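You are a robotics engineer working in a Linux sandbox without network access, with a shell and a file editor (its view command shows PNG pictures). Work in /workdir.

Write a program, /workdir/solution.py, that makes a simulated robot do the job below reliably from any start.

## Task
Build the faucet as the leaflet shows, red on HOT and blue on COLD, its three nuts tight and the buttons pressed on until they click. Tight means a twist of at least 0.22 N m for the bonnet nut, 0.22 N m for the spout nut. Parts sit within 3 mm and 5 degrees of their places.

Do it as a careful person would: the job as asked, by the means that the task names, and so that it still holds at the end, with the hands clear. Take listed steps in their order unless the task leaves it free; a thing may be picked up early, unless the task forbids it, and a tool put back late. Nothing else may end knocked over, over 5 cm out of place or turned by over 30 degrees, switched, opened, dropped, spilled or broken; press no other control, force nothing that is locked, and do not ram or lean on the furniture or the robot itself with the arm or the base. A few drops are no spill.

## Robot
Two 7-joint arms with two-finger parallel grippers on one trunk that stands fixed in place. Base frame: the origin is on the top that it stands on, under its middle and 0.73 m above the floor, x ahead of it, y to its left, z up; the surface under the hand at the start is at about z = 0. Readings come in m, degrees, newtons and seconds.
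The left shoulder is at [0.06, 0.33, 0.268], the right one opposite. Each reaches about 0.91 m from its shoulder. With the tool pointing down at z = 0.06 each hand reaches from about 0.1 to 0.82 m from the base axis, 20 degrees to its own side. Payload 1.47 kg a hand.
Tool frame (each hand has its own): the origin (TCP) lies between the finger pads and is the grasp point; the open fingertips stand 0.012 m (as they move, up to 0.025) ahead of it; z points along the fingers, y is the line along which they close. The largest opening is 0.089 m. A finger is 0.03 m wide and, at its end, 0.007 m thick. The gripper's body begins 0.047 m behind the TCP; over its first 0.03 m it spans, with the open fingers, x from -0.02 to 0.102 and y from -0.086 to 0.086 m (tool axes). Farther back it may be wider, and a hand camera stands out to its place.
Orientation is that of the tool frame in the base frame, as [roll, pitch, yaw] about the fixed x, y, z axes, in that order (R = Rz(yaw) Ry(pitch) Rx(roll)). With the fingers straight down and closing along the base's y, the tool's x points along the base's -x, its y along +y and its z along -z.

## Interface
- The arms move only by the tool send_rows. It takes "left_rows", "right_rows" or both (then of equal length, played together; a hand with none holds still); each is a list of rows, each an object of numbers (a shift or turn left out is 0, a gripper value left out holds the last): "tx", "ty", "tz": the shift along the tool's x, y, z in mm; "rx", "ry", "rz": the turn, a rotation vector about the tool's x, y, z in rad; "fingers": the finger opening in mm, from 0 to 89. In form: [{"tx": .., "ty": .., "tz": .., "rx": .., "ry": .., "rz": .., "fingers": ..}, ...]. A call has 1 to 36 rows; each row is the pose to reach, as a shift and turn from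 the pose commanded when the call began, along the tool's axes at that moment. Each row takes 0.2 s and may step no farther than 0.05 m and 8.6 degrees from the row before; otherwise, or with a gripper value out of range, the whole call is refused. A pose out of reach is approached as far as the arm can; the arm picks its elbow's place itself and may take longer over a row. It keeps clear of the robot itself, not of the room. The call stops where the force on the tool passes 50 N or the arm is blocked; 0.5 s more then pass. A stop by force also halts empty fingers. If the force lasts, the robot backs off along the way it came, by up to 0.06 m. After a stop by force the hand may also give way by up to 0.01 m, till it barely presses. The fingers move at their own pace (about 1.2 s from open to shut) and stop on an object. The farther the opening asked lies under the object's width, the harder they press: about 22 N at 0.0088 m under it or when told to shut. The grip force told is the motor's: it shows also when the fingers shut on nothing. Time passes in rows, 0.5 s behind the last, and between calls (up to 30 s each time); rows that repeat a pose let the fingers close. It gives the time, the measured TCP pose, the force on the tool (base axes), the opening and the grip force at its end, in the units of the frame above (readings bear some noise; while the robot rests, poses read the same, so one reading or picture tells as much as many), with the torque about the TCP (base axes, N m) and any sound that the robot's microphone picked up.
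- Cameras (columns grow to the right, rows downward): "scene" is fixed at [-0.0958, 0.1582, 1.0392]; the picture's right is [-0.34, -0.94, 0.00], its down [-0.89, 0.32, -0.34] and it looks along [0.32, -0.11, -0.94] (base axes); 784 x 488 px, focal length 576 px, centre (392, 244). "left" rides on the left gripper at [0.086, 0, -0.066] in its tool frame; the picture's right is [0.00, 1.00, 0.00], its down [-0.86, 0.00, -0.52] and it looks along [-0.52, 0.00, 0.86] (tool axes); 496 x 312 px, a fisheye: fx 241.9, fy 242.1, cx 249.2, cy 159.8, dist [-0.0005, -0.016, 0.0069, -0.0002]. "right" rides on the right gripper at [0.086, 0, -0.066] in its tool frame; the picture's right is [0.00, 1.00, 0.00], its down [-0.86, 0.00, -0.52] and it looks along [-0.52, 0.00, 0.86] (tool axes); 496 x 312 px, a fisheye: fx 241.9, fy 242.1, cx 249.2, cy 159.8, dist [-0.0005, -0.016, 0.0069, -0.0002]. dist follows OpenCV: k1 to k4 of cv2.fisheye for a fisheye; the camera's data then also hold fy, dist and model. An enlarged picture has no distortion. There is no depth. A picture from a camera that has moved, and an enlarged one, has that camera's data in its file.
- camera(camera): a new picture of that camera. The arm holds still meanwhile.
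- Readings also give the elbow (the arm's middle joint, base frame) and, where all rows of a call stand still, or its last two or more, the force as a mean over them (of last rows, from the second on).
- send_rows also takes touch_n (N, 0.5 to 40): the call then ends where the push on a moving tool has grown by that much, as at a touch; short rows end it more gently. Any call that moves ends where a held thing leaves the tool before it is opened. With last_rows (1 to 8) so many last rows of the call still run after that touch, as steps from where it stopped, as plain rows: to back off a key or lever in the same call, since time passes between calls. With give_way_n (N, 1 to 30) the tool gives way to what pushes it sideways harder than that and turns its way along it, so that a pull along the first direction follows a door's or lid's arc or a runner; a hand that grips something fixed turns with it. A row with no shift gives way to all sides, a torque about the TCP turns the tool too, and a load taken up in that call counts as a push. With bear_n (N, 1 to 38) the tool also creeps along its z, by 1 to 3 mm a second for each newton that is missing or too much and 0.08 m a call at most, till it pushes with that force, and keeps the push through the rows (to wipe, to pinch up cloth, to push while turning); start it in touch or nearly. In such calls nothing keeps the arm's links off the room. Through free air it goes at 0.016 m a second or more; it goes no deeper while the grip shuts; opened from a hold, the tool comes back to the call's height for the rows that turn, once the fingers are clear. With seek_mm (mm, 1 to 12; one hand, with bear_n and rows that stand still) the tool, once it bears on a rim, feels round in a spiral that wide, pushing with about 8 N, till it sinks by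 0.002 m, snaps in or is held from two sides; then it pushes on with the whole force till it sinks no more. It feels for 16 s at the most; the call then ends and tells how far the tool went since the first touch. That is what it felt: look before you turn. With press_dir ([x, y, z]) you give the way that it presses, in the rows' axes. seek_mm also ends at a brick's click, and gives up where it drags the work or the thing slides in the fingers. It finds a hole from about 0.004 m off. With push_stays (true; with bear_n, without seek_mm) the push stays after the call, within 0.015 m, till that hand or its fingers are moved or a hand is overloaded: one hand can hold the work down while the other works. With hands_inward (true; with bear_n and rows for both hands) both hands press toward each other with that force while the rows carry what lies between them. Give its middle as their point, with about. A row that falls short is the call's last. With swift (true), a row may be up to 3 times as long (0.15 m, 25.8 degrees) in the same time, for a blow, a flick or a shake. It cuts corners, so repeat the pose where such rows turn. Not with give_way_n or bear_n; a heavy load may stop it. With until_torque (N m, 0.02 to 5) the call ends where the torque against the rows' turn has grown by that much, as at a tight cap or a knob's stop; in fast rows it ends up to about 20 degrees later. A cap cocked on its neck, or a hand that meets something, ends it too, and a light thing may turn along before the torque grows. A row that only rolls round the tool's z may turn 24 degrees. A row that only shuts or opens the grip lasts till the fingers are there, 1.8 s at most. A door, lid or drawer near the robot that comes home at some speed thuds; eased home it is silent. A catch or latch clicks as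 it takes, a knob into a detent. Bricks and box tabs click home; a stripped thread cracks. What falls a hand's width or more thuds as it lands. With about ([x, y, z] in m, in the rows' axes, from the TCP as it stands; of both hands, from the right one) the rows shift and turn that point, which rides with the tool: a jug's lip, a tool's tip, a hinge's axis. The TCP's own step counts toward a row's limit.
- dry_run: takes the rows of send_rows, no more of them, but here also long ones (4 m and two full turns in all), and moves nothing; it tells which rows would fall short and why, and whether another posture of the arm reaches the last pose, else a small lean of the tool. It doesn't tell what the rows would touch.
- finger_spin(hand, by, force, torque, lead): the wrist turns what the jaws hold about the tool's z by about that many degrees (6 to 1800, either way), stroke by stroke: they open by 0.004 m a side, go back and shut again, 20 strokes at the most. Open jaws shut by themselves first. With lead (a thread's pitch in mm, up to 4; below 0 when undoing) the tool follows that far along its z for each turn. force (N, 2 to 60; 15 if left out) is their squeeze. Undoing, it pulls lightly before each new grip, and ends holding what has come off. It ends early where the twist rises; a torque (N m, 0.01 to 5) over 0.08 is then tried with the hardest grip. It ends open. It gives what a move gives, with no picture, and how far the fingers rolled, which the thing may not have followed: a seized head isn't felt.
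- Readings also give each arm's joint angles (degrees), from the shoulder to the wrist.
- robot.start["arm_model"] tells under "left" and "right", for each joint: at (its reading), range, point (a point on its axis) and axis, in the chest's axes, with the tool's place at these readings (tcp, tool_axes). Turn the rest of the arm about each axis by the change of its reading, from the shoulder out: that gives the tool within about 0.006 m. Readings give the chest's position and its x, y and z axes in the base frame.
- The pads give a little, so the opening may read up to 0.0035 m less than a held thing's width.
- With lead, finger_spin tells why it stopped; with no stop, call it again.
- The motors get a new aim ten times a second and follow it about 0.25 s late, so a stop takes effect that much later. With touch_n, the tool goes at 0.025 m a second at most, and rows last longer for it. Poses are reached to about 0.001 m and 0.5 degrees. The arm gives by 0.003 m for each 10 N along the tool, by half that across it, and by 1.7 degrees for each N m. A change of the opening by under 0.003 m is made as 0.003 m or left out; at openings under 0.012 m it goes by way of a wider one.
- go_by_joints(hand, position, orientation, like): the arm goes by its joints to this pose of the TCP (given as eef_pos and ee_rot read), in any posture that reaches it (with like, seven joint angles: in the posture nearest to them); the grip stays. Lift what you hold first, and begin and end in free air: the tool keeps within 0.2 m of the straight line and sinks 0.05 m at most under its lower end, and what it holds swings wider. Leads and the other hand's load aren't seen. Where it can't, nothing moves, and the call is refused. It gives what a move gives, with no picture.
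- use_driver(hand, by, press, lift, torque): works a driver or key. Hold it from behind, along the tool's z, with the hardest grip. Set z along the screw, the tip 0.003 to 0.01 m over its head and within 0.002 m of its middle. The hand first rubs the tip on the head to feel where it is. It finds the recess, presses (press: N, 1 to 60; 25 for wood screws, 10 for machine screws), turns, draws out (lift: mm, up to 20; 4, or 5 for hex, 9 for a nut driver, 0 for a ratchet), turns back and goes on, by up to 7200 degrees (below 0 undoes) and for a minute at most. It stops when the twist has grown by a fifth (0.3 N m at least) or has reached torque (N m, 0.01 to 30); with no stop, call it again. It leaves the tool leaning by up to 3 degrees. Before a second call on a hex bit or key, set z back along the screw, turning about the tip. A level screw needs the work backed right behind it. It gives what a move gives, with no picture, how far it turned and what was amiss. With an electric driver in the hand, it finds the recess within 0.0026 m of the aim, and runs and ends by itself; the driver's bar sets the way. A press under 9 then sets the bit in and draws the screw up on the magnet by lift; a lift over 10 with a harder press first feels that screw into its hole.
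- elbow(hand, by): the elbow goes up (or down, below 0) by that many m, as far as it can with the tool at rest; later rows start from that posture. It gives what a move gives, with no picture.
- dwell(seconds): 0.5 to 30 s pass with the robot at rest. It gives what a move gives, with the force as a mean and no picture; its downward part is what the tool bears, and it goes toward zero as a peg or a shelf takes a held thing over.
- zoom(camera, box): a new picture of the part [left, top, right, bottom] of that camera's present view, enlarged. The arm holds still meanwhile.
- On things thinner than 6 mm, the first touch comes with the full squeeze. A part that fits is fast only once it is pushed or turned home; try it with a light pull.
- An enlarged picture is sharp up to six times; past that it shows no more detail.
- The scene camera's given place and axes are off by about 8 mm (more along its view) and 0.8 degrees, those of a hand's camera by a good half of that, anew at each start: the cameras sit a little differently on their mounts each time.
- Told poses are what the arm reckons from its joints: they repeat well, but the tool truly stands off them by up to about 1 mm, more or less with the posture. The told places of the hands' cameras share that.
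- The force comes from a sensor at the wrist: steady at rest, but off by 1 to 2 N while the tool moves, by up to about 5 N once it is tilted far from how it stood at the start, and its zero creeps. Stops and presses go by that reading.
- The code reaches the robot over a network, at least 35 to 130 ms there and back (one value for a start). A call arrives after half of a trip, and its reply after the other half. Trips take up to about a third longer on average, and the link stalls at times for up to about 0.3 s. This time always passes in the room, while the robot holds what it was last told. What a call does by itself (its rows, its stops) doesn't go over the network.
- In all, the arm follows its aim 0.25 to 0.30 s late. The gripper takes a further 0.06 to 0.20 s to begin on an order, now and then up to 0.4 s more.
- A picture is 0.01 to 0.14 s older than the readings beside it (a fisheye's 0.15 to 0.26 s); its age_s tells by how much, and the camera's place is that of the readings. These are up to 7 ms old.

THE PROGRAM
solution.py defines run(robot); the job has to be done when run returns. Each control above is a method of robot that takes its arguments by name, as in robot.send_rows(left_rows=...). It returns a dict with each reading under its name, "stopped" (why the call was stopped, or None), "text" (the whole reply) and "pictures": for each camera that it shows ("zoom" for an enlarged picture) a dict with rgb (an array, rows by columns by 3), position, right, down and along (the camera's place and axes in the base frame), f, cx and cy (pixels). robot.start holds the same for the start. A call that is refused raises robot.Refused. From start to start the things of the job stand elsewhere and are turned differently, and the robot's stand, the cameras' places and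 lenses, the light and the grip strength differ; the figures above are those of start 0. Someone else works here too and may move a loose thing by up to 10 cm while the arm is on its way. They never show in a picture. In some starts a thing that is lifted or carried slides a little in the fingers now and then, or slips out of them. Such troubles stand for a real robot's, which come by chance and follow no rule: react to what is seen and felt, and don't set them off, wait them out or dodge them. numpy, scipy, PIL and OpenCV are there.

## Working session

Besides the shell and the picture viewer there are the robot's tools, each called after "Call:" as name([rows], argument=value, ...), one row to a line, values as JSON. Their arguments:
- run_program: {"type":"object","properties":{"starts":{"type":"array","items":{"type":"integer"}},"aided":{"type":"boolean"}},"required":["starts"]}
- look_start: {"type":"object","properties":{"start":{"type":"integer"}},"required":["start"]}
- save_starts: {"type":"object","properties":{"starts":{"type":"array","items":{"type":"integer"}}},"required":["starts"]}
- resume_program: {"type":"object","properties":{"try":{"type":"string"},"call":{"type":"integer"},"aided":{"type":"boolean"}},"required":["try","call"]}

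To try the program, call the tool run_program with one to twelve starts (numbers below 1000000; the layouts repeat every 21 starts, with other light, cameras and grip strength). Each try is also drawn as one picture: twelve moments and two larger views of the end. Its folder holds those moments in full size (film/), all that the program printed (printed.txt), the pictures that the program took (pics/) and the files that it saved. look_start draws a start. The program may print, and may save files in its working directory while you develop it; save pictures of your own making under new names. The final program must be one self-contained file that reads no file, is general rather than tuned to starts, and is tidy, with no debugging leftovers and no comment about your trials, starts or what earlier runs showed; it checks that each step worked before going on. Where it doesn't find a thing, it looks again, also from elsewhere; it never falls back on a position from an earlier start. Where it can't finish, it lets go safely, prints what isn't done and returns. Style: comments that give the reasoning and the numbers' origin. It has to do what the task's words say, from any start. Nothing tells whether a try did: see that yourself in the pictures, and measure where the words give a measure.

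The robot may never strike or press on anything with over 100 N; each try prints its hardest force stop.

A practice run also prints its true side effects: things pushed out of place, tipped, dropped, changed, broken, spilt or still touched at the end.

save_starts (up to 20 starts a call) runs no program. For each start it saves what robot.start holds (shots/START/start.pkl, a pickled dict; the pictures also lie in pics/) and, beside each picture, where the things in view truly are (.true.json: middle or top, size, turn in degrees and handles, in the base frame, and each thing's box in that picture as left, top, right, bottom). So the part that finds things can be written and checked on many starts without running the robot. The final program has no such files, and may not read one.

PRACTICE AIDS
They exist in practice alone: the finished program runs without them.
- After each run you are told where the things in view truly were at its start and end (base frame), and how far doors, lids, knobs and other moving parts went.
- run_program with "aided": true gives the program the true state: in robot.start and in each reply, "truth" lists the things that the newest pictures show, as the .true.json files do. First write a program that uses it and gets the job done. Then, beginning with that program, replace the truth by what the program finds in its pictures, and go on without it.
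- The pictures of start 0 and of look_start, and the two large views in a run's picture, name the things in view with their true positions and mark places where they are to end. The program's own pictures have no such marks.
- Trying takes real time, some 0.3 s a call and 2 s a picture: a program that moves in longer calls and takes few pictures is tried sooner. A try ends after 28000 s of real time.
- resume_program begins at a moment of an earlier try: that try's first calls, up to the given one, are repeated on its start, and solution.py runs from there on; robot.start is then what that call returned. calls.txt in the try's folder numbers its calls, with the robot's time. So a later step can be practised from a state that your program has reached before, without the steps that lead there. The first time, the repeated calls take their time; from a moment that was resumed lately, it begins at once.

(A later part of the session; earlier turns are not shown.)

```bash
cd /workdir && cat src/30_room.py src/40_arm.py src/45_bench.py
```

```text
# ---------------------------------------------------------------- the hand and the room around it

DOWNWARD = np.diag([1.0, -1.0, -1.0])


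class Pose(namedtuple("Pose", "tcp yaw lean roll", defaults=(0.0, 0.0))):
    """A tool pose, counted from straight down: yaw is the bearing of the camera's side, lean
    raises that side and roll tips the line of the jaws."""

    @classmethod
    def of(cls, tcp, axes):
        _, _, z, w = Rotation.from_matrix(DOWNWARD @ axes).as_quat()
        yaw = wrap(-2 * np.degrees(np.arctan2(z, w)))
        roll, lean, _ = Rotation.from_matrix(DOWNWARD @ yawed(-yaw) @ axes).as_rotvec(degrees=True)
        return cls(tcp, yaw, lean, roll)

    @property
    def axes(self):
        return yawed(self.yaw) @ DOWNWARD @ turn(np.radians([self.roll, self.lean, 0]))

    def moved(self, shift):
        return self._replace(tcp=self.tcp + shift)

    def at_height(self, z):
        return self._replace(tcp=at_height(self.tcp, z))


CAMERA_PLACE = np.array([86.0, 0.0, -66.0])
CAMERA_AXES = np.array([[0, 1, 0], [-0.8567, 0, -0.5158], [-0.5158, 0, 0.8567]])


def fingertip(gap):
    """How far the tips stand ahead of the TCP: they swing on 55 mm links, from 12 mm when open."""
    return np.sqrt(55.0 ** 2 - (gap / 2 - 8.9) ** 2) - 30.0


def box_points(xs, ys, zs, spacing=12.0):
    """Points on the twelve edges of a box."""
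    ticks = [np.linspace(a, b, int(abs(b - a) / spacing) + 2) for a, b in (xs, ys, zs)]
    grid = np.stack(np.meshgrid(*ticks), -1).reshape(-1, 3)
    ends = sum(np.isclose(grid[:, k], t[0]) * 1 + np.isclose(grid[:, k], t[-1]) for k, t in enumerate(ticks))
    return grid[ends >= 2]


def hand_points(gap):
    """The gripper's outline in tool axes, as measured in side views of it."""
    tip, half = fingertip(gap), gap / 2
    link = min(half + 52, 87)
    finger = np.vstack([box_points((-15, 15), (half, half + 7), (tip - 10, tip), 8),
                        box_points((-15, 15), (half, half + 13), (tip - 40, tip - 11)),
                        [(x, half + y, tip - z) for x in (-14, 0, 14) for y, z in ((19, 42), (23, 48), (28, 54))],
                        box_points((-8, 8), (half + 33, link), (tip - 85, tip - 59), 8)])
    wrist = [radius * heading(np.arange(0, 360, 20.0)) - depth * UP
             for radius, depth in ((42, 150), (52, 170), (48, 220), (48, 290))]
    return np.vstack([finger, finger * [1, -1, 1], *wrist,
                      box_points((-27, 27), (-50, 50), (-100, -45), 18),
                      box_points((-57, -35), (-20, 20), (-125, -80), 18),
                      box_points((72, 107), (-18, 18), (-105, -60), 18)])


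def prism(centre, top, radius=0.0, yaw=0.0, length=0.0, width=0.0):
    """Something that stands on the table: a box in plan, rounded off by the radius."""
    return [centre[0], centre[1], top, radius, *heading(yaw)[:2], length / 2, width / 2]


def plan_distances(points, prisms):
    x, y, _, radius, cos, sin, along, across = np.transpose(prisms)
    dx, dy = points[..., :1] - x, points[..., 1:2] - y
    u, v = abs(dx * cos + dy * sin) - along, abs(dy * cos - dx * sin) - across
    return np.hypot(np.maximum(u, 0), np.maximum(v, 0)) + np.minimum(np.maximum(u, v), 0) - radius


def clearance(points, prisms):
    """The least distance of the points from the prisms; below zero they are inside one."""
    above = points[..., 2:] - np.transpose(prisms)[2]
    return np.maximum(plan_distances(points, prisms), above).min()


def rise_needed(points, prisms, margin):
    """How far the points must go up to pass over the prisms."""
    over = plan_distances(points, prisms) < margin
    return np.where(over, np.transpose(prisms)[2] + margin - points[..., 2:], -np.inf).max()


# ---------------------------------------------------------------- one arm

# The trunk between the arms: a foot with a bracket at 120 mm, and a mast that leans back from it.
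TRUNK = [prism((0, 0), 60, 50), prism((0, 0), 130, 8, 0, 110, 50), prism((-10, 0), 900, 28)]
SHOULDERS = {"left": np.array([60.0, 330.0, 268.0]), "right": np.array([60.0, -330.0, 268.0])}
# Each arm stands on a flange and a column that is as thick as the narrow side of its shoulder.
COLUMNS = TRUNK + [prism(shoulder, top, radius) for shoulder in SHOULDERS.values()
                   for top, radius in ((12, 64), (900, 54))]

Hold = namedtuple("Hold", "part foot frame width")  # a held part's pose in tool axes


class Arm:
    def __init__(self, robot, name):
        self.robot, self.name = robot, name
        self.side = 1 if name == "left" else -1
        self.shoulder = SHOULDERS[name]
        self.other_shoulder = self.shoulder * [1, -1, 1]
        lens = robot.start["pictures"][name]
        self.lens = lens["f"], np.array([lens["cx"], lens["cy"]]), np.array(lens["rgb"].shape[1::-1])
        self.mount = np.zeros(6)
        self.bias = np.zeros(3)
        self.posts = {}  # the tops of the posts as this arm reckons them, by their side of the stand
        self.hold = None
        self.parked = False
        self.read(robot.start)
        self.aim = self.tcp, self.axes
        self.pose = Pose.of(self.tcp, self.axes)

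    def read(self, reply):
        self.reply = reply
        self.tcp = 1000 * np.array(reply[self.name + "_eef_pos"]) + self.bias
        self.axes = Rotation.from_euler("xyz", reply[self.name + "_ee_rot"], degrees=True).as_matrix()
        self.gap = 1000 * reply[self.name + "_finger_gap"]
        self.force = np.array(reply[self.name + "_contact_force"])
        self.joints = np.array(reply[self.name + "_joint angles"])

    def wrist_turn(self, pose):
        """About the last joint's angle: zero with the camera facing away from the shoulder."""
        return wrap(pose.yaw - bearing(pose.tcp - 247 * pose.axes[:, 2] - self.shoulder))

    def strain(self, pose):
        """Below zero where the arm is at ease in the pose, and above zero out of its reach.

        From the arm's model: the wrist joint lies 247 mm behind the TCP and 76 mm aside, and the
        elbow folds it to between 140 and 648 mm from the shoulder."""
        along = pose.axes[:, 2]
        flange = pose.tcp - 247 * along - self.shoulder
        out = heading(bearing(flange))
        span = np.linalg.norm(flange - 76 * unit(out - along * (out @ along)))
        return max(145 - span, span - 635, 190 - flat(flange), abs(self.wrist_turn(pose)) - 162,
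                   230 - flat(flange + self.shoulder - self.other_shoulder))

    # ---- moves

    def rows(self, poses):
        tcp, axes = self.aim
        rows = []
        for pose in poses:
            step = np.r_[(pose.tcp - tcp) @ axes, Rotation.from_matrix(axes.T @ pose.axes).as_rotvec()]
            rows.append(dict(zip(("tx", "ty", "tz", "rx", "ry", "rz"), map(float, step))))
        return rows

    def send(self, poses, fingers=None, **options):
        """Plays poses as rows; gives the reason if the robot stopped short."""
        for first in range(0, len(poses), 36):
            chunk = poses[first:first + 36]
            rows = self.rows(chunk)
            if fingers is not None:
                rows = [dict(row, fingers=float(np.clip(fingers, 0, 89))) for row in rows]
            self.read(self.robot.send_rows(**{self.name + "_rows": rows}, **options))
            self.parked = False
            goal, stopped = chunk[-1], self.reply["stopped"]
            if stopped or options.keys() - {"touch_n"} or np.linalg.norm(goal.tcp - self.tcp) > 4:
                self.resume()
            else:
                # Rows count from the commanded pose, which the readings scatter around by 0.3 mm; a
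                # quarter of each difference keeps the record of it from drifting.
                error = Rotation.from_matrix(goal.axes.T @ self.axes).as_rotvec()
                self.aim, self.pose = (goal.tcp + (self.tcp - goal.tcp) / 4, goal.axes @ turn(error / 4)), goal
            log_reply(self)
            if self.hold and (self.gap < self.hold.width / 3 or "left the tool" in (stopped or "")):
                raise Dropped("it slipped out of the fingers")
            if stopped:
                return stopped
        return None

    def move(self, poses, **options):
        """As send, for moves that nothing should stop."""
        stopped = self.send(poses, **options)
        if not stopped and 4 < np.linalg.norm(poses[-1].tcp - self.tcp) < 40:  # the elbow may still be on its way
            log("short", poses[-1].tcp - self.tcp, self.joints)
            stopped = self.send(self.between(self.pose, poses[-1]) + poses[-1:], **options)
        if stopped or np.linalg.norm(poses[-1].tcp - self.tcp) > 4:
            log("short", poses[-1].tcp - self.tcp, self.joints)
            raise Trouble(stopped or "the arm fell short of its goal")

    def resume(self):
        """After a move whose end the robot chose, goes on from where the tool is."""
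        self.aim = self.tcp, self.axes
        self.pose = Pose.of(self.tcp, self.axes)

    def command(self, control, **arguments):
        """One of the robot's own manoeuvres."""
        self.read(getattr(self.robot, control)(hand=self.name, **arguments))
        self.resume()
        self.parked = False
        log_reply(self)
        return self.reply["stopped"]

    def between(self, start, end, step=40.0, around=False):
        """Poses from start to end; around swings about the shoulder instead of going straight."""
        a, b = start.tcp - self.shoulder, end.tcp - self.shoulder
        swing = wrap(bearing(b) - bearing(a))
        spin = wrap(end.yaw - start.yaw)
        if around:  # turn the way that keeps the last joint inside its range
            spin += 360 * round((swing + self.wrist_turn(end) - self.wrist_turn(start) - spin) / 360)
        length = np.linalg.norm(b - a)
        if around:
            length = np.hypot(length, np.radians(swing) * max(flat(a), flat(b)) / 2)
        angles = np.array([spin, end.lean - start.lean, end.roll - start.roll])
        count = int(np.ceil(max(length / step, (abs(spin) + np.hypot(*angles[1:])) / 8 - 0.01, 1)))
        poses = []
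        for t in np.arange(1, count + 1) / count:
            tcp = a + t * (b - a)
            if around:
                radius = flat(a) + t * (flat(b) - flat(a))
                tcp = radius * heading(bearing(a) + t * swing) + tcp[2] * UP
            poses.append(Pose(self.shoulder + tcp, *(start[1:] + t * angles)))
        return poses

    def line(self, end, step=25.0, **options):
        """Goes straight to a pose, and comes to rest there."""
        self.move(self.between(self.pose, end, step) + [end], **options)

    def feel(self, end, force, step=4.0):
        """Goes straight towards a pose; tells whether something pushed back with that force first."""
        return bool(self.send(self.between(self.pose, end, step), touch_n=force))

    def fingers(self, opening):
        self.send([self.pose] * 2, fingers=opening)

    def held_pose(self):
        return self.tcp + self.axes @ self.hold.foot, self.axes @ self.hold.frame

    def body(self, pose):
        """Points of the hand, and of what it holds."""
        points = hand_points(self.gap)
        if self.hold:
            points = np.vstack([points, self.hold.foot + self.hold.part.hull_points() @ self.hold.frame.T])
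        return pose.tcp + points @ pose.axes.T

    def gate(self, pose):
        """The nearest pose from which the hand may turn freely, with a clear way to it."""
        for distance in range(0, 241, 30):
            options = []
            for angle in range(-120, 121, 20):
                gate = pose.moved(distance * heading(angle))
                room = plan_distances(gate.tcp, COLUMNS).min()
                if room > 135 and self.strain(Pose(gate.tcp, bearing(gate.tcp - self.shoulder), 0)) < 0:
                    leg = self.between(pose, gate, 20)
                    if max(map(self.strain, leg)) <= max(self.strain(pose), 0):
                        options.append((min(clearance(self.body(p), COLUMNS) for p in leg), angle))
            if options and max(options)[0] >= min(clearance(self.body(pose), COLUMNS), 12) - 1:
                return pose.moved(distance * heading(max(options)[1])) if distance else pose
        return pose

    def route(self, goal, obstacles, margin=20.0, floor=0.0):
        """Across to the goal over everything by the margin, and never under the floor. The way
        rises late and sinks early, so that a part that slips has but a short way to fall."""
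        start = self.pose
        low = max(min(start.tcp[2], goal.tcp[2]), floor)
        first, last = start.at_height(max(low, start.tcp[2])), goal.at_height(max(low, goal.tcp[2]))
        step = 30 if self.hold else 40
        if flat(last.tcp - first.tcp) < 30 and abs(wrap(last.yaw - first.yaw)) < 10:
            plan = [first] + self.between(first, last, step)
        else:
            stops = [first, self.gate(first), self.gate(last), last]
            plan = [first] + [p for a, b, around in zip(stops, stops[1:], (False, True, False)) if a is not b
                              for p in self.between(a.at_height(0), b.at_height(0), step, around)]
        needed = [max(rise_needed(self.body(p.at_height(0)), obstacles, margin), low) for p in plan]
        needed = ndimage.maximum_filter1d(needed, 3, mode="nearest")  # so that the steps between are clear too
        needed[0], needed[-1] = max(needed[0], start.tcp[2]), max(needed[-1], goal.tcp[2])
        heights = np.minimum(np.maximum.accumulate(needed), np.maximum.accumulate(needed[::-1])[::-1])
        if not self.hold:
            heights = np.maximum(heights, np.linspace(heights[0], heights[-1], len(plan)))
        stops = [start] + [p.at_height(z) for p, z in zip(plan, heights)] + [goal]
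        return [p for a, b in zip(stops, stops[1:]) if a[1:] != b[1:] or np.linalg.norm(a.tcp - b.tcp) > 0.5
                for p in self.between(a, b, step + 8)] + [goal]

    def can_follow(self, poses):
        keep = np.unique(np.linspace(0, len(poses) - 1, min(len(poses), 36)).round().astype(int))
        reply = self.robot.dry_run(**{self.name + "_rows": self.rows([poses[k] for k in keep])})
        log(*(["dry ok"] if "every row is in reach" in reply["text"] else ["dry", reply["text"][:400], self.joints, [poses[k] for k in keep[::4]], poses[-1]]))
        return "every row is in reach" in reply["text"]

    # ---- pictures

    def camera(self):
        return mounted((CAMERA_AXES @ self.axes.T, self.tcp + self.axes @ CAMERA_PLACE), self.mount)

    def zoom(self, point, radius):
        """An enlarged picture of the ball of that radius around a point."""
        focal, centre, size = self.lens
        axes, eye = self.camera()
        q = axes @ (point - eye)
        # The fisheye is equidistant to within a pixel or two.
        middle = centre + focal * np.arctan2(flat(q), q[2]) * q[:2] / max(flat(q), 1e-6)
        half = max(focal * np.arctan(radius / np.linalg.norm(q)), 36)  # smaller boxes gain nothing
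        middle = np.clip(middle, 20, size - 20)
        return self.picture(np.r_[np.maximum(middle - half, 0), np.minimum(middle + half, size)])

    def picture(self, box):
        reply = self.robot.zoom(camera=self.name, box=[int(v) for v in box])
        view = View(reply["pictures"]["zoom"], self.mount)
        # The told TCP and the told camera differ by a millimetre or so that changes with the
        # posture. The jaws keep their place in the picture, so the camera is the reference.
        change = view.told[1] - self.axes @ CAMERA_PLACE - self.tcp
        self.bias, self.tcp = self.bias + change, self.tcp + change
        self.aim, self.pose = (self.aim[0] + change, self.aim[1]), self.pose.moved(change)
        return view


# ---------------------------------------------------------------- what stands where

TABLE = prism((0, 0), 0, 2000)
WORK_AREA = (30, 650), (-560, 560)  # the table within reach, in x and y
DECK_TOP = 63.0
HOLDER_FLOOR, REST_FLOOR = 5.0, 14.5  # the feet of the parts in the holder, and of the spout on its rest


class Bench:
    """The stand, the leaflet and the parts, as last seen."""

    def __init__(self):
        self.parts = parts_in_order()
        self.middle = None  # under the centre post
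        self.frame = LEVEL  # of the stand: x to its back, y to its left
        self.hot_side = 1
        self.leaflet, self.holders = [], []
        self.mistaken = []  # (kind's name, place) of matches that a closer look did not bear out

    def named(self, kind_name):
        return [part for part in self.parts if part.kind_name == kind_name]

    def on_stand(self, x, y, z=0.0):
        return self.middle + self.frame @ [x, y, z]

    def side(self, post):
        """1 for the left post, 0 for the centre one and -1 for the right one."""
        return {"hot": self.hot_side, "centre": 0, "cold": -self.hot_side}[post]

    def post(self, side):
        return self.on_stand(0, side * POST_SPACING, POST_TOP[side])

    def stand(self):
        """Its deck, the body's bar and posts, and the brackets that screw it down."""
        yaw = bearing(self.frame[:, 0])
        return [prism(self.middle, DECK_TOP, 0, yaw, 88, 288), prism(self.middle, 69, 0, yaw, 30, 236),
                *[prism(self.post(side), top, 15) for side, top in POST_TOP.items()],
                *[prism(self.on_stand(0, y), 22, 0, yaw, 126, 18) for y in (-134, 134)]]

    def things(self, without=None):
        """Everything on the table."""
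        if self.middle is None:  # not seen yet: nothing in the work area is taller than the built faucet
            return [prism((0, 0), 170, 2000), prism((760, 0), LEAFLET_TOP, 0, 0, 400, 2000)]
        prisms = self.stand() + self.leaflet + self.holders
        for part in self.parts:
            if part.foot is not None and part is not without:
                prisms += part.prisms()
        return prisms

    def find_body(self, views):
        """Each post that seems to show suggests a place for all three; the views then vote."""
        spots, guesses = grid((180, 500), (-320, 320), 36), []
        for side, offsets in ((0, [0]), (1, [-POST_SPACING, POST_SPACING])):
            for fit, _ in distinct(scan(views, POST[side], [(LEVEL, POST_TOP[side] * UP)], spots, 19), 8, 6):
                guesses += [Fit(0, at_height(fit.foot + offset * frame[:, 1], POST_TOP[0]), frame)
                            for offset in offsets for frame in map(yawed, range(-18, 19, 6))]
        # The cameras are not calibrated yet and disagree by up to 12 mm.
        best = max(guesses, key=lambda fit: support(views, BODY, fit, 12), default=None)
        if best is None or support(views, BODY, best, 12) < 0.5:
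            return False
        self.middle, self.frame = at_height(best.foot, 0), best.frame
        return True

    def find_leaflet(self, views):
        half, guesses = LEAFLET_WIDTH / 2, []
        stances = [(yawed(yaw), 0 * UP) for yaw in range(-14, 15, 2)]
        for y in (-half, half):
            spots = grid((self.middle[0] + 90, 660), (y - 200, y + 200), 80)
            corner = leaflet_model((0, -0.6 * y), [0], 70)
            for rough, view in distinct(scan(views, corner, stances, spots, 42, 1.5), 10, 5):
                guesses += [fit._replace(foot=fit.foot - y * fit.frame[:, 1])
                            for fit, _ in scan([view], corner, stances, np.array([rough.foot]), 25, 1.5)]
        whole = leaflet_model((-half, half), (-half, half), 170)
        best = max(guesses, key=lambda fit: support(views, whole, fit, 12), default=None)
        log("found", "leaflet", best.foot, [support(views, whole, best, 12)])
        if best is None or support(views, whole, best, 12) < 0.6:
            best = Fit(0, self.on_stand(100, 0), self.frame)  # unseen, it may stand right behind the stand
        self.leaflet = [prism(best.foot + best.frame @ (z * LEAFLET_RISE + [110, 0, 0]), z + 30, 5,
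                              bearing(best.frame[:, 0]), 220, LEAFLET_WIDTH) for z in np.arange(0, LEAFLET_TOP, 30)]

    def read_labels(self, views):
        """The stand's front carries a coloured square 11 mm wide before each of its two words."""
        def share(colour, y):
            patch = self.on_stand(-35.5, y, DECK_TOP) + grid((-4, 4), (-4, 4), 2)
            return max(view.share(colour, patch) for view in views)

        self.hot_side = 1 if share("red", 120.5) + share("blue", -82) >= share("blue", 120.5) + share("red", -82) else -1

    def sightings(self, part, views, spots, stances):
        """Where the views may show the part, the likeliest place first."""
        model, period = part.kind.model, part.kind.period
        if period:  # look for its round middle first, and only there for its turn
            hub = Model((model.pieces[0][0], (0, 0, 0), UP))
            matches = []
            for frame, offset in stances:
                turned = [(yawed(yaw) @ frame, offset) for yaw in np.arange(0, period, 3 if period > 90 else 6)]
                for fit, view in distinct(scan(views, hub, [(frame, offset)], spots, 19), 8, 16):
                    matches += scan([view], model, turned, np.array([fit.foot - offset]), 3)
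        else:
            matches = scan(views, model, stances, spots, 19)
        others = self.leaflet + COLUMNS + [p for other in self.parts if other is not part and other.foot is not None
                                           for p in other.prisms() if not other.done]
        found = []
        for fit, view in matches:
            # A match on, in or behind a known thing is a trick of that thing's edges.
            middle = fit.foot + part.height / 2 * fit.frame[:, 2]
            sight = middle + np.linspace(0.02, 0.5, 40)[:, None] * (view.eye - middle)
            if (fit.score > 0.35 and plan_distances(middle, others).min() > 0
                    and clearance(sight, others + self.stand()) > -2
                    and all(flat(middle - place) > 8 for name, place in self.mistaken if name == part.kind_name)):
                paint = view.share(part.colour, model.surface(fit.foot, fit.frame, view.eye))
                found.append((fit._replace(score=fit.score * min(1.0, paint / 0.3)), view))
        sightings = []
        for fit, view in distinct(found, max(14, 1.6 * part.radius), 6):
            exact = fit_outline(view, model, fit.foot, fit.frame, 1.5, turns=[UP] * bool(period))
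            # What matches in one view only is mostly something else, at another height.
            agreed = support(views, model, exact, 12)
            sightings.append(Fit((fit.score + min(agreed, fit.score)) / 2, at_height(exact.foot, fit.foot[2]), exact.frame))
        return sorted(sightings, key=lambda fit: -fit.score)

    def likely_spots(self, kind_name):
        """The diverter is too plain to be told from glints at a distance, but it stands midway
        between the cartridges in their holder."""
        hot, cold = (part.foot for part in self.named("cartridge"))
        if kind_name == "diverter" and hot is not None and cold is not None and abs(flat(hot - cold) - 100) < 12:
            self.holders = [prism((hot + cold) / 2, 22, 0, bearing(hot - cold), 152, 52)]
            return np.array([at_height((hot + cold) / 2, 0)])
        return grid(*WORK_AREA, 36)

    def find_parts(self, views):
        """The most distinctive parts come first, so that the plain ones are not mistaken for them."""
        for kind_name in ("ring", "bonnet nut", "button", "seal", "cartridge", "diverter", "spout", "plate",
                          "shroud", "handle", "spout nut"):
            floor = {"cartridge": HOLDER_FLOOR, "diverter": HOLDER_FLOOR, "spout": REST_FLOOR}.get(kind_name, 0)
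            parts = self.named(kind_name)
            for colour in {part.colour for part in parts}:
                alike = [part for part in parts if part.colour == colour]
                found = self.sightings(alike[0], views, self.likely_spots(kind_name), [(LEVEL, floor * UP)])
                log("found", kind_name, colour, [round(fit.score, 2) for fit in found])
                for part, fit in zip(alike, found):
                    if fit.score > 0.4:
                        part.foot, part.frame = fit.foot, fit.frame
        (spout,) = self.named("spout")
        if spout.foot is not None:  # its rest: a board, a peg in the hub and a block under the nozzle
            self.holders += [prism(spout.foot + spout.frame @ [x, 0, 0], top, 0, spout.yaw, length, width)
                             for x, top, length, width in ((85, 15, 226, 56), (0, 30, 28, 28), (175, 60, 30, 30))]
```

```bash
cd /workdir && cat src/50_job.py src/90_run.py
```

```text
# ---------------------------------------------------------------- the job

# Where a hand's camera takes overviews from (y on its own side), 390 mm up: each covers about
# 330 x 660 mm of the table, in two enlarged halves.
STATIONS = [(200, 105), (335, 230), (470, 330), (470, 110)]
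HALVES = [(75, 0, 265, 190), (233, 0, 423, 190)]
NUT_TORQUE = 0.32  # N m: the 0.22 asked for, with a margin for the wrist sensor's drift
THREAD_PITCH = 1.5

Grasp = namedtuple("Grasp", "arm angle lean width")  # angle as in Kind.grips


class Job:
    def __init__(self, robot):
        self.robot = robot
        self.arms = Arm(robot, "left"), Arm(robot, "right")
        self.bench = Bench()

    # ---- getting about

    def travel(self, arm, goal, margin=20.0, floor=0.0, **options):
        for attempt in range(3):
            if attempt == 2:
                self.unwind(arm, goal)
            route = arm.route(goal, [TABLE] + self.bench.things(), margin, max(floor, 180 * (attempt == 1)))
            if arm.can_follow(route):
                return arm.move(route, **options)
        raise Trouble("the arm finds no way there")

    def unwind(self, arm, goal):
        """The elbow's place depends on the way the arm came, and may drive a joint to its end. High
        over everything, this gives the arm its plainest posture for the goal."""
        def perch(pose):
            out = pose.tcp - arm.shoulder
            reach = np.clip(flat(out), 280, 450) * heading(bearing(out))
            return Pose(at_height(arm.shoulder + reach, 380), pose.yaw)

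        log("unwind", arm.name, arm.joints)
        arm.send(arm.route(perch(arm.pose), [TABLE] + self.bench.things()))
        if arm.tcp[2] < 300:
            raise Trouble("the arm cannot rise")
        pose = perch(goal)
        like = np.array([bearing(pose.tcp - arm.shoulder), 0, 0, 0, 0, 0, -arm.wrist_turn(pose)]) * -arm.side
        try:
            arm.command("go_by_joints", position=(pose.tcp / 1000).tolist(), like=(like + [0, -25, 0, 100, 0, 95, 0]).tolist(),
                        orientation=Rotation.from_matrix(pose.axes).as_euler("xyz", degrees=True).tolist())
        except self.robot.Refused as refusal:
            raise Trouble(str(refusal)) from refusal
        log("unwound", arm.joints)

    def park(self, arm):
        """Swings an arm outward, which turns the narrow side of its shoulder to the work."""
        if not arm.parked:
            out = 60.0 * arm.side
            self.travel(arm, Pose(at_height(arm.shoulder + 410 * heading(out), 380), out - 90 * arm.side), 40, 380)
            arm.parked = True

    def make_room(self, arm):
        for other in self.arms:
            if other is not arm:
                self.park(other)

    def go(self, arm, goal, **options):
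        self.make_room(arm)
        self.travel(arm, goal, **options)

    # ---- looking

    def overview(self, arm, station):
        pose = Pose(np.zeros(3), 0, 17)  # the lean brings the camera's view down past the fingers
        self.go(arm, pose.moved([station[0], station[1] * arm.side, 390] - pose.axes @ CAMERA_PLACE), fingers=89)
        views = [arm.picture(box) for box in HALVES]
        keep_all("survey", arm.name, views)
        return views

    def survey(self):
        sights = [(arm, view) for arm in self.arms for station in STATIONS for view in self.overview(arm, station)]
        if not self.bench.find_body([view for _, view in sights]):
            sights += [(arm, view) for arm in self.arms[::-1] for x in (270, 400) for view in self.overview(arm, (x, 30))]
        views = [view for _, view in sights]
        if self.bench.middle is None and not self.bench.find_body(views):
            raise Trouble("the faucet's body is not to be seen")
        self.bench.find_leaflet(views)
        for arm in self.arms[::-1]:
            self.calibrate(arm)
        for arm, view in sights:
            view.remount(arm.mount)
        self.bench.read_labels(views)
        self.bench.find_parts(views)

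    def working_yaw(self, arm):
        """At the stand the camera faces along it, away from the arm: clear of spout and leaflet."""
        return bearing(self.bench.frame[:, 0]) - 90 * arm.side

    def calibrate(self, arm):
        """Finds the camera's mounting error and the posts, from views of the posts all round."""
        sides, sights = list(POST_TOP), []
        arm.posts = {side: self.bench.post(side) for side in sides}
        first = np.concatenate([arm.mount] + [arm.posts[side][:2] for side in sides])

        def errors(x):
            # Each in units of a sight's error, 0.2 mm: the mount is told to 5 mm and 0.008 rad.
            out = [x[:3] / 25, x[3:6] / 0.04, (x[6:] - first[6:]) / 200]
            for side, told, seen in sights:
                axes, eye = mounted(told, x[:6])
                miss = axes @ (at_height(x[6 + 2 * sides.index(side):], POST_TOP[side]) - eye) - seen
                out.append(miss - 0.6 * unit(seen) * (miss @ unit(seen)))  # depth is the weaker measure
            return np.concatenate(out)

        for over, swing, z, targets in ((0, 80, 275, sides), (0, 0, 225, [0]), (0, -70, 175, [0]), (0, 80, 175, [0]),
                                        (0, 0, 175, [0]), (arm.side, 0, 175, [arm.side]), (-arm.side, 0, 175, [-arm.side])):
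            self.go(arm, Pose(at_height(arm.posts[over], z), self.working_yaw(arm) + swing * arm.side))
            doubt = 22 if len(sights) < 5 else 12
            for side in targets:
                view = arm.zoom(arm.posts[side], 15 + doubt)
                # The post's size in the picture is open too, so the fit starts at several distances.
                fit = max((fit_outline(view, POST[side], arm.posts[side] + far * unit(arm.posts[side] - view.eye),
                                       reach=doubt, slack=np.diag([20, 20, 20])) for far in (0, -8, 8)), key=by_score)
                keep("post", side, view, arm.posts[side])
                log("post", side, fit.score, fit.foot - arm.posts[side])
                if fit.score > 0.55:
                    sights.append((side, view.told, view.axes @ (fit.foot - view.eye)))
            result = least_squares(errors, first, x_scale=[1, 1, 1, 0.005, 0.005, 0.005] + [1] * 6, loss="soft_l1", f_scale=0.4)
            arm.mount = result.x[:6]
            arm.posts = {side: at_height(result.x[6 + 2 * k:], POST_TOP[side]) for k, side in enumerate(sides)}
        across = arm.posts[1] - arm.posts[-1]
        log("mount", arm.name, arm.mount * [1, 1, 1, 1000, 1000, 1000], arm.posts, len(sights), np.std(result.fun[12:]))
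        if len(sights) < 6 or abs(flat(across) - 2 * POST_SPACING) > 3:
            raise Trouble("the pictures of the posts do not agree")
        self.bench.middle, self.bench.frame = at_height(arm.posts[0], 0), yawed(bearing(across) - 90)

    def find(self, part, near):
        """Looks for a part that is not where it was, from the nearest station outward."""
        stations = sorted(((arm, station) for arm in self.arms for station in STATIONS),
                          key=lambda s: flat(near - [s[1][0], s[1][1] * s[0].side, 0]))
        floors = {0.0, HOLDER_FLOOR * (part.kind_name in ("cartridge", "diverter")), REST_FLOOR * (part.kind_name == "spout")}
        views = []
        for arm, station in stations:
            views += self.overview(arm, station)
            found = self.bench.sightings(part, views[-2:], grid(*WORK_AREA, 36), [(LEVEL, max(floors) * UP)])
            log("find", part.name, station, [(round(fit.score, 2), fit.foot) for fit in found[:3]])
            if found and found[0].score > 0.5:
                part.foot, part.frame = found[0].foot, found[0].frame
                return
        raise Trouble("it is nowhere to be seen")

    def look_closely(self, arm, part):
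        """Measures a loose part afresh; tells how far it stands from where it was thought to."""
        model, period = part.kind.model, part.kind.period
        view = arm.zoom(part.foot + part.height / 2 * part.axis, max(part.radius, part.height / 3) + 14 + period / 12)
        stances = [(yawed(angle) @ part.frame, 0 * UP) for angle in (np.arange(-12, 13, 3) if period else [0])]
        fit = Fit(0.0, part.foot, part.frame)
        for rough, _ in scan([view], model, stances, np.array([part.foot]), 12, 0.5):
            fit = fit_outline(view, model, rough.foot, rough.frame, 2, turns=[UP] * bool(period))
        paint = view.share(part.colour, model.surface(fit.foot, fit.frame, view.eye))
        keep("look", part.kind_name, view, part.foot, part.frame)
        log("look", part.name, fit.score, "paint", paint, fit.foot, "off", fit.foot - part.foot, "yaw", bearing(fit.frame[:, 0]), part.yaw)
        if fit.score < 0.33 or paint < 0.12 and fit.score < 0.6:
            self.bench.mistaken.append((part.kind_name, part.foot))
            part.last_place, part.foot = part.foot, None
            raise Trouble("it is not where it was seen")
        shift, part.foot, part.frame = flat(fit.foot - part.foot), at_height(fit.foot, part.foot[2]), fit.frame
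        return shift

    def look_in_hand(self, arm):
        """The held part's pose as the camera sees it. The jaws leave it free to slide along their
        faces, and to swivel about their line."""
        part, (foot, frame) = arm.hold.part, arm.held_pose()
        view = arm.zoom(foot + part.height / 2 * frame[:, 2], max(part.radius, part.height / 2) + 10)

        def hidden(points):
            local = (points - arm.tcp) @ arm.axes
            at_edge = local + ((15 - local[:, :1]) / (86 - local[:, :1])).clip(0) * (CAMERA_PLACE - local)
            return (abs(local[:, 1]) > arm.gap / 2 + 1.5) & (at_edge[:, 2] < fingertip(arm.gap) + 1)

        fit = fit_outline(view, part.kind.model, foot, frame, 6, np.diag([3, 0.5, 3]) @ arm.axes.T, [arm.axes[:, 1]], hidden)
        seen = Fit(fit.score, (fit.foot - arm.tcp) @ arm.axes, arm.axes.T @ fit.frame)
        keep("hand", part.kind_name, view, arm.tcp, arm.axes, arm.gap, arm.hold[1:], truth_of(part))
        log("in hand", part.name, fit.score, "shift", seen.foot - arm.hold.foot, "tilt", angle_between(seen.frame[:, 2], arm.hold.frame[:, 2]), "gap", arm.gap, true_hold(arm))
        return seen

    # ---- picking up

    def grasp_pose(self, part, grasp):
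        """The tool on the part, with the fingertips' lower corners clear of what it stands on."""
        pose = Pose(part.foot + part.frame[:, 0] * SPOUT_GRIP * (part.kind_name == "spout"), part.yaw + grasp.angle, grasp.lean)
        # A leaning hand takes the part near the low corner of its pads, which reaches deepest.
        aside, dip = np.clip(-grasp.lean / 2, -8, 8), abs(np.sin(np.radians(grasp.lean)))
        pose = pose.moved((part.kind.tips + 5 * dip) * UP - pose.axes @ [aside, 0, fingertip(grasp.width)])
        corners = pose.tcp + np.array([[x, 0, fingertip(grasp.width)] for x in (-15, 15)]) @ pose.axes.T
        return pose.moved(max(0, rise_needed(corners, [TABLE] + self.bench.holders, 1.6)) * UP)

    def hover(self, pose):
        """Over a grasp, high enough for the camera to see the part's surroundings."""
        return pose.at_height(max(pose.tcp[2] + 65, 105))

    def grasps(self, part):
        """The ways to take a part that leave room for the hand, the easiest first."""
        things, top, options = self.bench.things(without=part), part.foot + part.height * part.axis, []
        things = [thing for thing in things if thing not in self.bench.holders or plan_distances(part.foot, [thing]).min() > 0]
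        for arm, (angle, width), lean in product(self.arms, part.kind.grips, (0, 8, -8, 16, -16, 24, -24)):
            grasp = Grasp(arm, angle, lean, width)
            pose = self.grasp_pose(part, grasp)
            hover = self.hover(pose)
            strain = max(arm.strain(pose), arm.strain(hover))
            if strain > 0:
                continue
            points = pose.tcp + hand_points(width + 12) @ pose.axes.T
            room = min(clearance(points, things), clearance(points, COLUMNS) - 4)
            eye = hover.tcp + hover.axes @ CAMERA_PLACE
            sight = clearance(top + np.linspace(0.1, 1, 12)[:, None] * (eye - top), things + COLUMNS)
            if room > 1.5:
                # In degrees of lean, roughly: room for the fingers and for the camera's view count most.
                cost = (abs(lean) * (1 + 8 / part.height) + 2 * max(0, 10 - room) + np.clip(part.radius - sight, 0, 20)
                        + 0.5 * (width - min(width for _, width in part.kind.grips))
                        + 0.2 * max(0, strain + 30) + 0.02 * abs(arm.wrist_turn(pose))
                        + 0.015 * flat(pose.tcp - arm.shoulder) + 3 * arm.parked)
                options.append((cost, grasp))
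        chosen = []
        for _, grasp in sorted(options, key=lambda option: option[0]):
            if not any(grasp.arm is other.arm and abs(wrap(grasp.angle - other.angle)) < 40
                       and abs(grasp.lean - other.lean) < 12 for other in chosen):
                chosen.append(grasp)
        return chosen

    def plan_grasp(self, part):
        grasps = self.grasps(part)[:8]
        for attempt in range(2):
            for grasp in grasps:
                arm, pose = grasp.arm, self.grasp_pose(part, grasp)
                self.make_room(arm)
                if arm.can_follow(arm.route(self.hover(pose), [TABLE] + self.bench.things()) + [pose]):
                    log("plan", part.name, arm.name, pose, grasps.index(grasp))
                    return grasp
            if grasps and not attempt:
                self.make_room(grasps[0].arm)
                self.unwind(grasps[0].arm, self.grasp_pose(part, grasps[0]))
        raise Trouble("no hand can get at it")

    def draw_out(self, part):
        """Hooks a corner of the shut fingers into the plate's middle hole, and slides the plate away
        from the stand until there is room for a finger behind it."""
        start, others = part.foot, self.bench.things(without=part) + COLUMNS
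        away = bearing(-self.bench.frame[:, 0] * np.sign((self.bench.middle - start) @ self.bench.frame[:, 0]))
        moves = []
        for distance, swing in product(range(20, 91, 10), range(-45, 46, 15)):
            part.foot = start + distance * heading(away + swing)
            room = clearance(part.foot + (part.hull_points() * [1, 1, 0]) @ part.frame.T, others)
            if room > 6 and any(grasp.lean == 0 for grasp in self.grasps(part)):
                moves.append((distance + 0.3 * abs(swing) - 2 * min(room, 20), away + swing, distance))
        part.foot = start
        if not moves:
            raise Trouble("there is no room to slide it clear of the stand")
        _, direction, distance = min(moves)

        def hook(yaw, lean):
            """The low corner goes 5 mm into the hole, 6 mm off its middle, where it fits with play."""
            pose = Pose(part.foot + 9 * UP - 6 * np.sign(lean) * heading(yaw), yaw, lean)
            return pose.moved(-pose.axes @ [-15 * np.sign(lean), 0, fingertip(0)])

        def cost(arm, yaw, lean):
            pose = hook(yaw, lean)
            room = clearance(pose.tcp + hand_points(0) @ pose.axes.T, others)
            strain = max(arm.strain(p) for p in (pose, self.hover(pose), pose.moved(distance * heading(direction))))
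            return 10 * max(0, 10 - room) + max(0, strain + 30) + 0.2 * abs(wrap(yaw - direction, 180)) + abs(lean) / 2

        arm, yaw, lean = min(((arm, direction + swing + 180 * (lean > 0), lean) for arm in self.arms
                              for swing in (0, 20, -20, 40, -40) for lean in (25, 33, -25)), key=lambda way: cost(*way))
        log("draw out", arm.name, yaw, lean, direction, distance, cost(arm, yaw, lean))
        self.go(arm, self.hover(hook(yaw, lean)), fingers=40)
        self.look_closely(arm, part)
        pose = hook(yaw, lean)
        arm.line(self.hover(pose), fingers=0)
        arm.feel(pose, 6)
        log("hooked", arm.tcp - pose.tcp, arm.force)
        arm.feel(arm.pose.moved((distance + 4) * heading(direction)), 12)
        log("drawn", arm.tcp - pose.tcp, arm.force)
        part.foot = part.foot + at_height(arm.tcp - pose.tcp, 0) - 4 * heading(direction)
        arm.line(arm.pose.moved(-3 * heading(direction)))
        arm.line(self.hover(arm.pose), fingers=40)

    def pick(self, part):
        if part.kind_name == "plate" and (clearance(part.foot + part.hull_points() @ part.frame.T, self.bench.stand()) < 3
                                          or not any(abs(grasp.lean) < 10 for grasp in self.grasps(part))):
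            self.draw_out(part)
        for _ in range(3):
            grasp = self.plan_grasp(part)
            arm = grasp.arm
            self.go(arm, self.hover(self.grasp_pose(part, grasp)), fingers=grasp.width + 12)
            if self.look_closely(arm, part) < 5:
                break
        pose = self.grasp_pose(part, grasp)
        arm.line(pose.at_height(max(pose.tcp[2] + 30, part.prisms()[0][2] + 35)))
        if arm.feel(pose, 8) and arm.tcp[2] > pose.tcp[2] + 2:
            log("met", arm.tcp - pose.tcp, arm.force)
            raise Trouble("the fingers met something on the way down")
        arm.fingers(0)
        log("gripped", part.name, arm.gap, arm.reply[arm.name + "_finger_force"], arm.force, arm.tcp - pose.tcp)
        if not grasp.width - 5.5 < arm.gap < grasp.width + 4:
            arm.fingers(grasp.width + 12)
            raise Trouble("the fingers did not close on it")
        # The jaws centre the part between them, and square it to their faces.
        arm.hold = Hold(part, (part.foot - arm.tcp) @ arm.axes * [1, 0, 1], pose.axes.T @ part.frame, grasp.width)
        part.last_place, part.foot = part.foot, None
        self.look_in_hand(arm)
        arm.line(pose.moved(30 * UP), 6)
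        return arm

    # ---- fitting

    def holding_at(self, arm, foot, yaw):
        """The pose that stands the held part upright there."""
        axes = yawed(yaw) @ arm.hold.frame.T
        return Pose.of(foot - axes @ arm.hold.foot, axes)

    def fitting_yaw(self, arm, place):
        """The part's turn on its post: square to the stand, and the easiest for the arm."""
        part = arm.hold.part
        square = bearing(self.bench.frame[:, 0]) + {"plate": 90, "spout": 180}.get(part.kind_name, 0)
        things = self.bench.things()

        def cost(yaw):
            pose = self.holding_at(arm, at_height(place, part.kind.stop), yaw)
            points = hand_points(arm.hold.width + 8)
            room = clearance(pose.tcp + points[points[:, 2] < -15] @ pose.axes.T, things + COLUMNS)
            return abs(wrap(pose.yaw - self.working_yaw(arm))) + 50 * max(0, arm.strain(pose) + 5) + 20 * max(0, 10 - room)

        return min(square + np.arange(0, 360, part.kind.period or 5), key=cost)

    def lower(self, arm):
        """Brings the held part over its post and down as far as the hand can take it."""
        part = arm.hold.part
        kind, place = part.kind, arm.posts[self.bench.side(part.post)]
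        yaw = self.fitting_yaw(arm, place)
        self.go(arm, self.holding_at(arm, at_height(place, kind.entry + 15), yaw))
        self.look_in_hand(arm)
        arm.line(self.holding_at(arm, at_height(place, kind.entry + 4), yaw), 6)
        goal = self.holding_at(arm, at_height(place, kind.stop - 1), yaw)
        for attempt in range(3):
            # The spout hangs far out from the grip, where a harder push would swivel it.
            arm.feel(arm.pose.at_height(goal.tcp[2]), 3 if part.kind_name == "spout" else 6, 1.5)
            log("lowered", part.name, arm.held_pose()[0] - at_height(place, 0), "force", arm.force)
            if arm.held_pose()[0][2] < kind.stop + 2 or attempt == 2:
                break
            arm.send([arm.pose] * 2, bear_n=8, seek_mm=4, press_dir=(-UP @ arm.axes).tolist())
            log("sought", part.name, arm.held_pose()[0] - at_height(place, 0), "force", arm.force)
        if arm.held_pose()[0][2] > kind.entry - 4 and part.kind_name != "button":
            raise Trouble("it does not go onto its post")

    def let_go(self, arm):
        part, width = arm.hold.part, arm.hold.width
        part.foot, part.frame = arm.held_pose()
        arm.hold = None
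        arm.fingers(width + 8)

    def tighten(self, arm, part):
        for _ in range(5):  # a call makes two to three of the four and a half turns
            stopped = arm.command("finger_spin", by=1440, force=15, torque=NUT_TORQUE, lead=THREAD_PITCH)
            log("spin", arm.pose, arm.gap, arm.reply[arm.name + "_ft_torque"])
            if stopped:
                return
        raise Trouble("it turns on without getting tight")

    def press(self, arm, part):
        place = arm.posts[self.bench.side(part.post)]
        top = part.foot[2] + part.height + fingertip(0)
        arm.line(arm.pose.moved(25 * UP))
        pose = Pose(at_height(place, top + 8), arm.pose.yaw)
        arm.line(pose, fingers=0)
        arm.fingers(0)
        arm.feel(pose.moved(-20 * UP), 3, 1)
        log("touch", arm.tcp[2] - fingertip(0) - 12, arm.gap, arm.force)
        arm.send([arm.pose] * 12, bear_n=35)
        log("pressed", arm.tcp[2] - fingertip(0) - 12, arm.force)

    def confirm(self, arm, part):
        """Looks whether the part sits at its seat."""
        kind, place = part.kind, arm.posts[self.bench.side(part.post)]
        arm.line(arm.pose.at_height(max(arm.tcp[2] + 40, 185)), fingers=max(arm.gap, 45))
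        view = arm.zoom(at_height(place, kind.seat + 0.7 * part.height), 32 + kind.period / 12)
        frame = yawed(part.yaw)
        fit = max((fit_outline(view, kind.model, at_height(place, z), frame, 2, np.diag([0.5, 0.5, 4]), [UP] * bool(kind.period))
                   for z in np.arange(kind.seat, kind.stop + 12, 4)), key=by_score)
        keep("after", part.kind_name, view, place, frame, arm.tcp, arm.axes, arm.gap, truth_of(part))
        log("after", part.name, fit.score, fit.foot - at_height(place, kind.seat), "yaw", bearing(fit.frame[:, 0]), "paint", view.share(part.colour, kind.model.surface(fit.foot, fit.frame, view.eye)), truth_of(part))
        part.foot, part.frame, part.done = at_height(place, kind.seat), frame, True

    def fit(self, part):
        if part.foot is None:
            self.find(part, part.last_place if part.last_place is not None else self.bench.middle)
        arm = self.pick(part)
        self.lower(arm)
        if part.kind_name.endswith("nut"):
            if angle_between(-arm.axes[:, 2], UP) > 3:
                self.let_go(arm)
                place = at_height(arm.posts[self.bench.side(part.post)], part.foot[2] + part.kind.tips + fingertip(arm.gap))
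                arm.line(Pose(place + 4 * UP, arm.pose.yaw))
                arm.line(Pose(place, arm.pose.yaw))
            else:
                part.foot, part.frame = arm.held_pose()
                arm.hold = None
            self.tighten(arm, part)
            arm.fingers(part.kind.grips[0][1] + 12)
        else:
            self.let_go(arm)
        if part.kind_name == "button":
            self.press(arm, part)
        self.confirm(arm, part)

    def recover(self, part, trouble):
        """Frees the hand after a step went wrong, so that the part can be taken afresh."""
        for arm in self.arms:
            if arm.hold:
                part.last_place = arm.held_pose()[0]
                if isinstance(trouble, Dropped):
                    log("DROPPED", part.name, part.last_place, arm.pose)
                    arm.hold = None
                    self.robot.dwell(seconds=2)
                    keep_scene(self, arm, part)
                else:
                    raise trouble

    def build(self):
        self.survey()
        for part in self.bench.parts:
            for attempt in range(5):
                try:
                    self.fit(part)
                    break
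                except Trouble as trouble:
                    print(part.name + ":", trouble)
                    self.recover(part, trouble)
            if not part.done:
                raise Trouble("the " + part.name + " could not be fitted")


def run(robot):
    job = Job(robot)
    try:
        job.build()
    except Trouble as trouble:
        print("Giving up:", trouble)
    for arm in job.arms:
        job.park(arm)
    missing = [part.name for part in job.bench.parts if not part.done]
    print("Not done: " + ", ".join(missing) if missing else "The faucet is built.")
```

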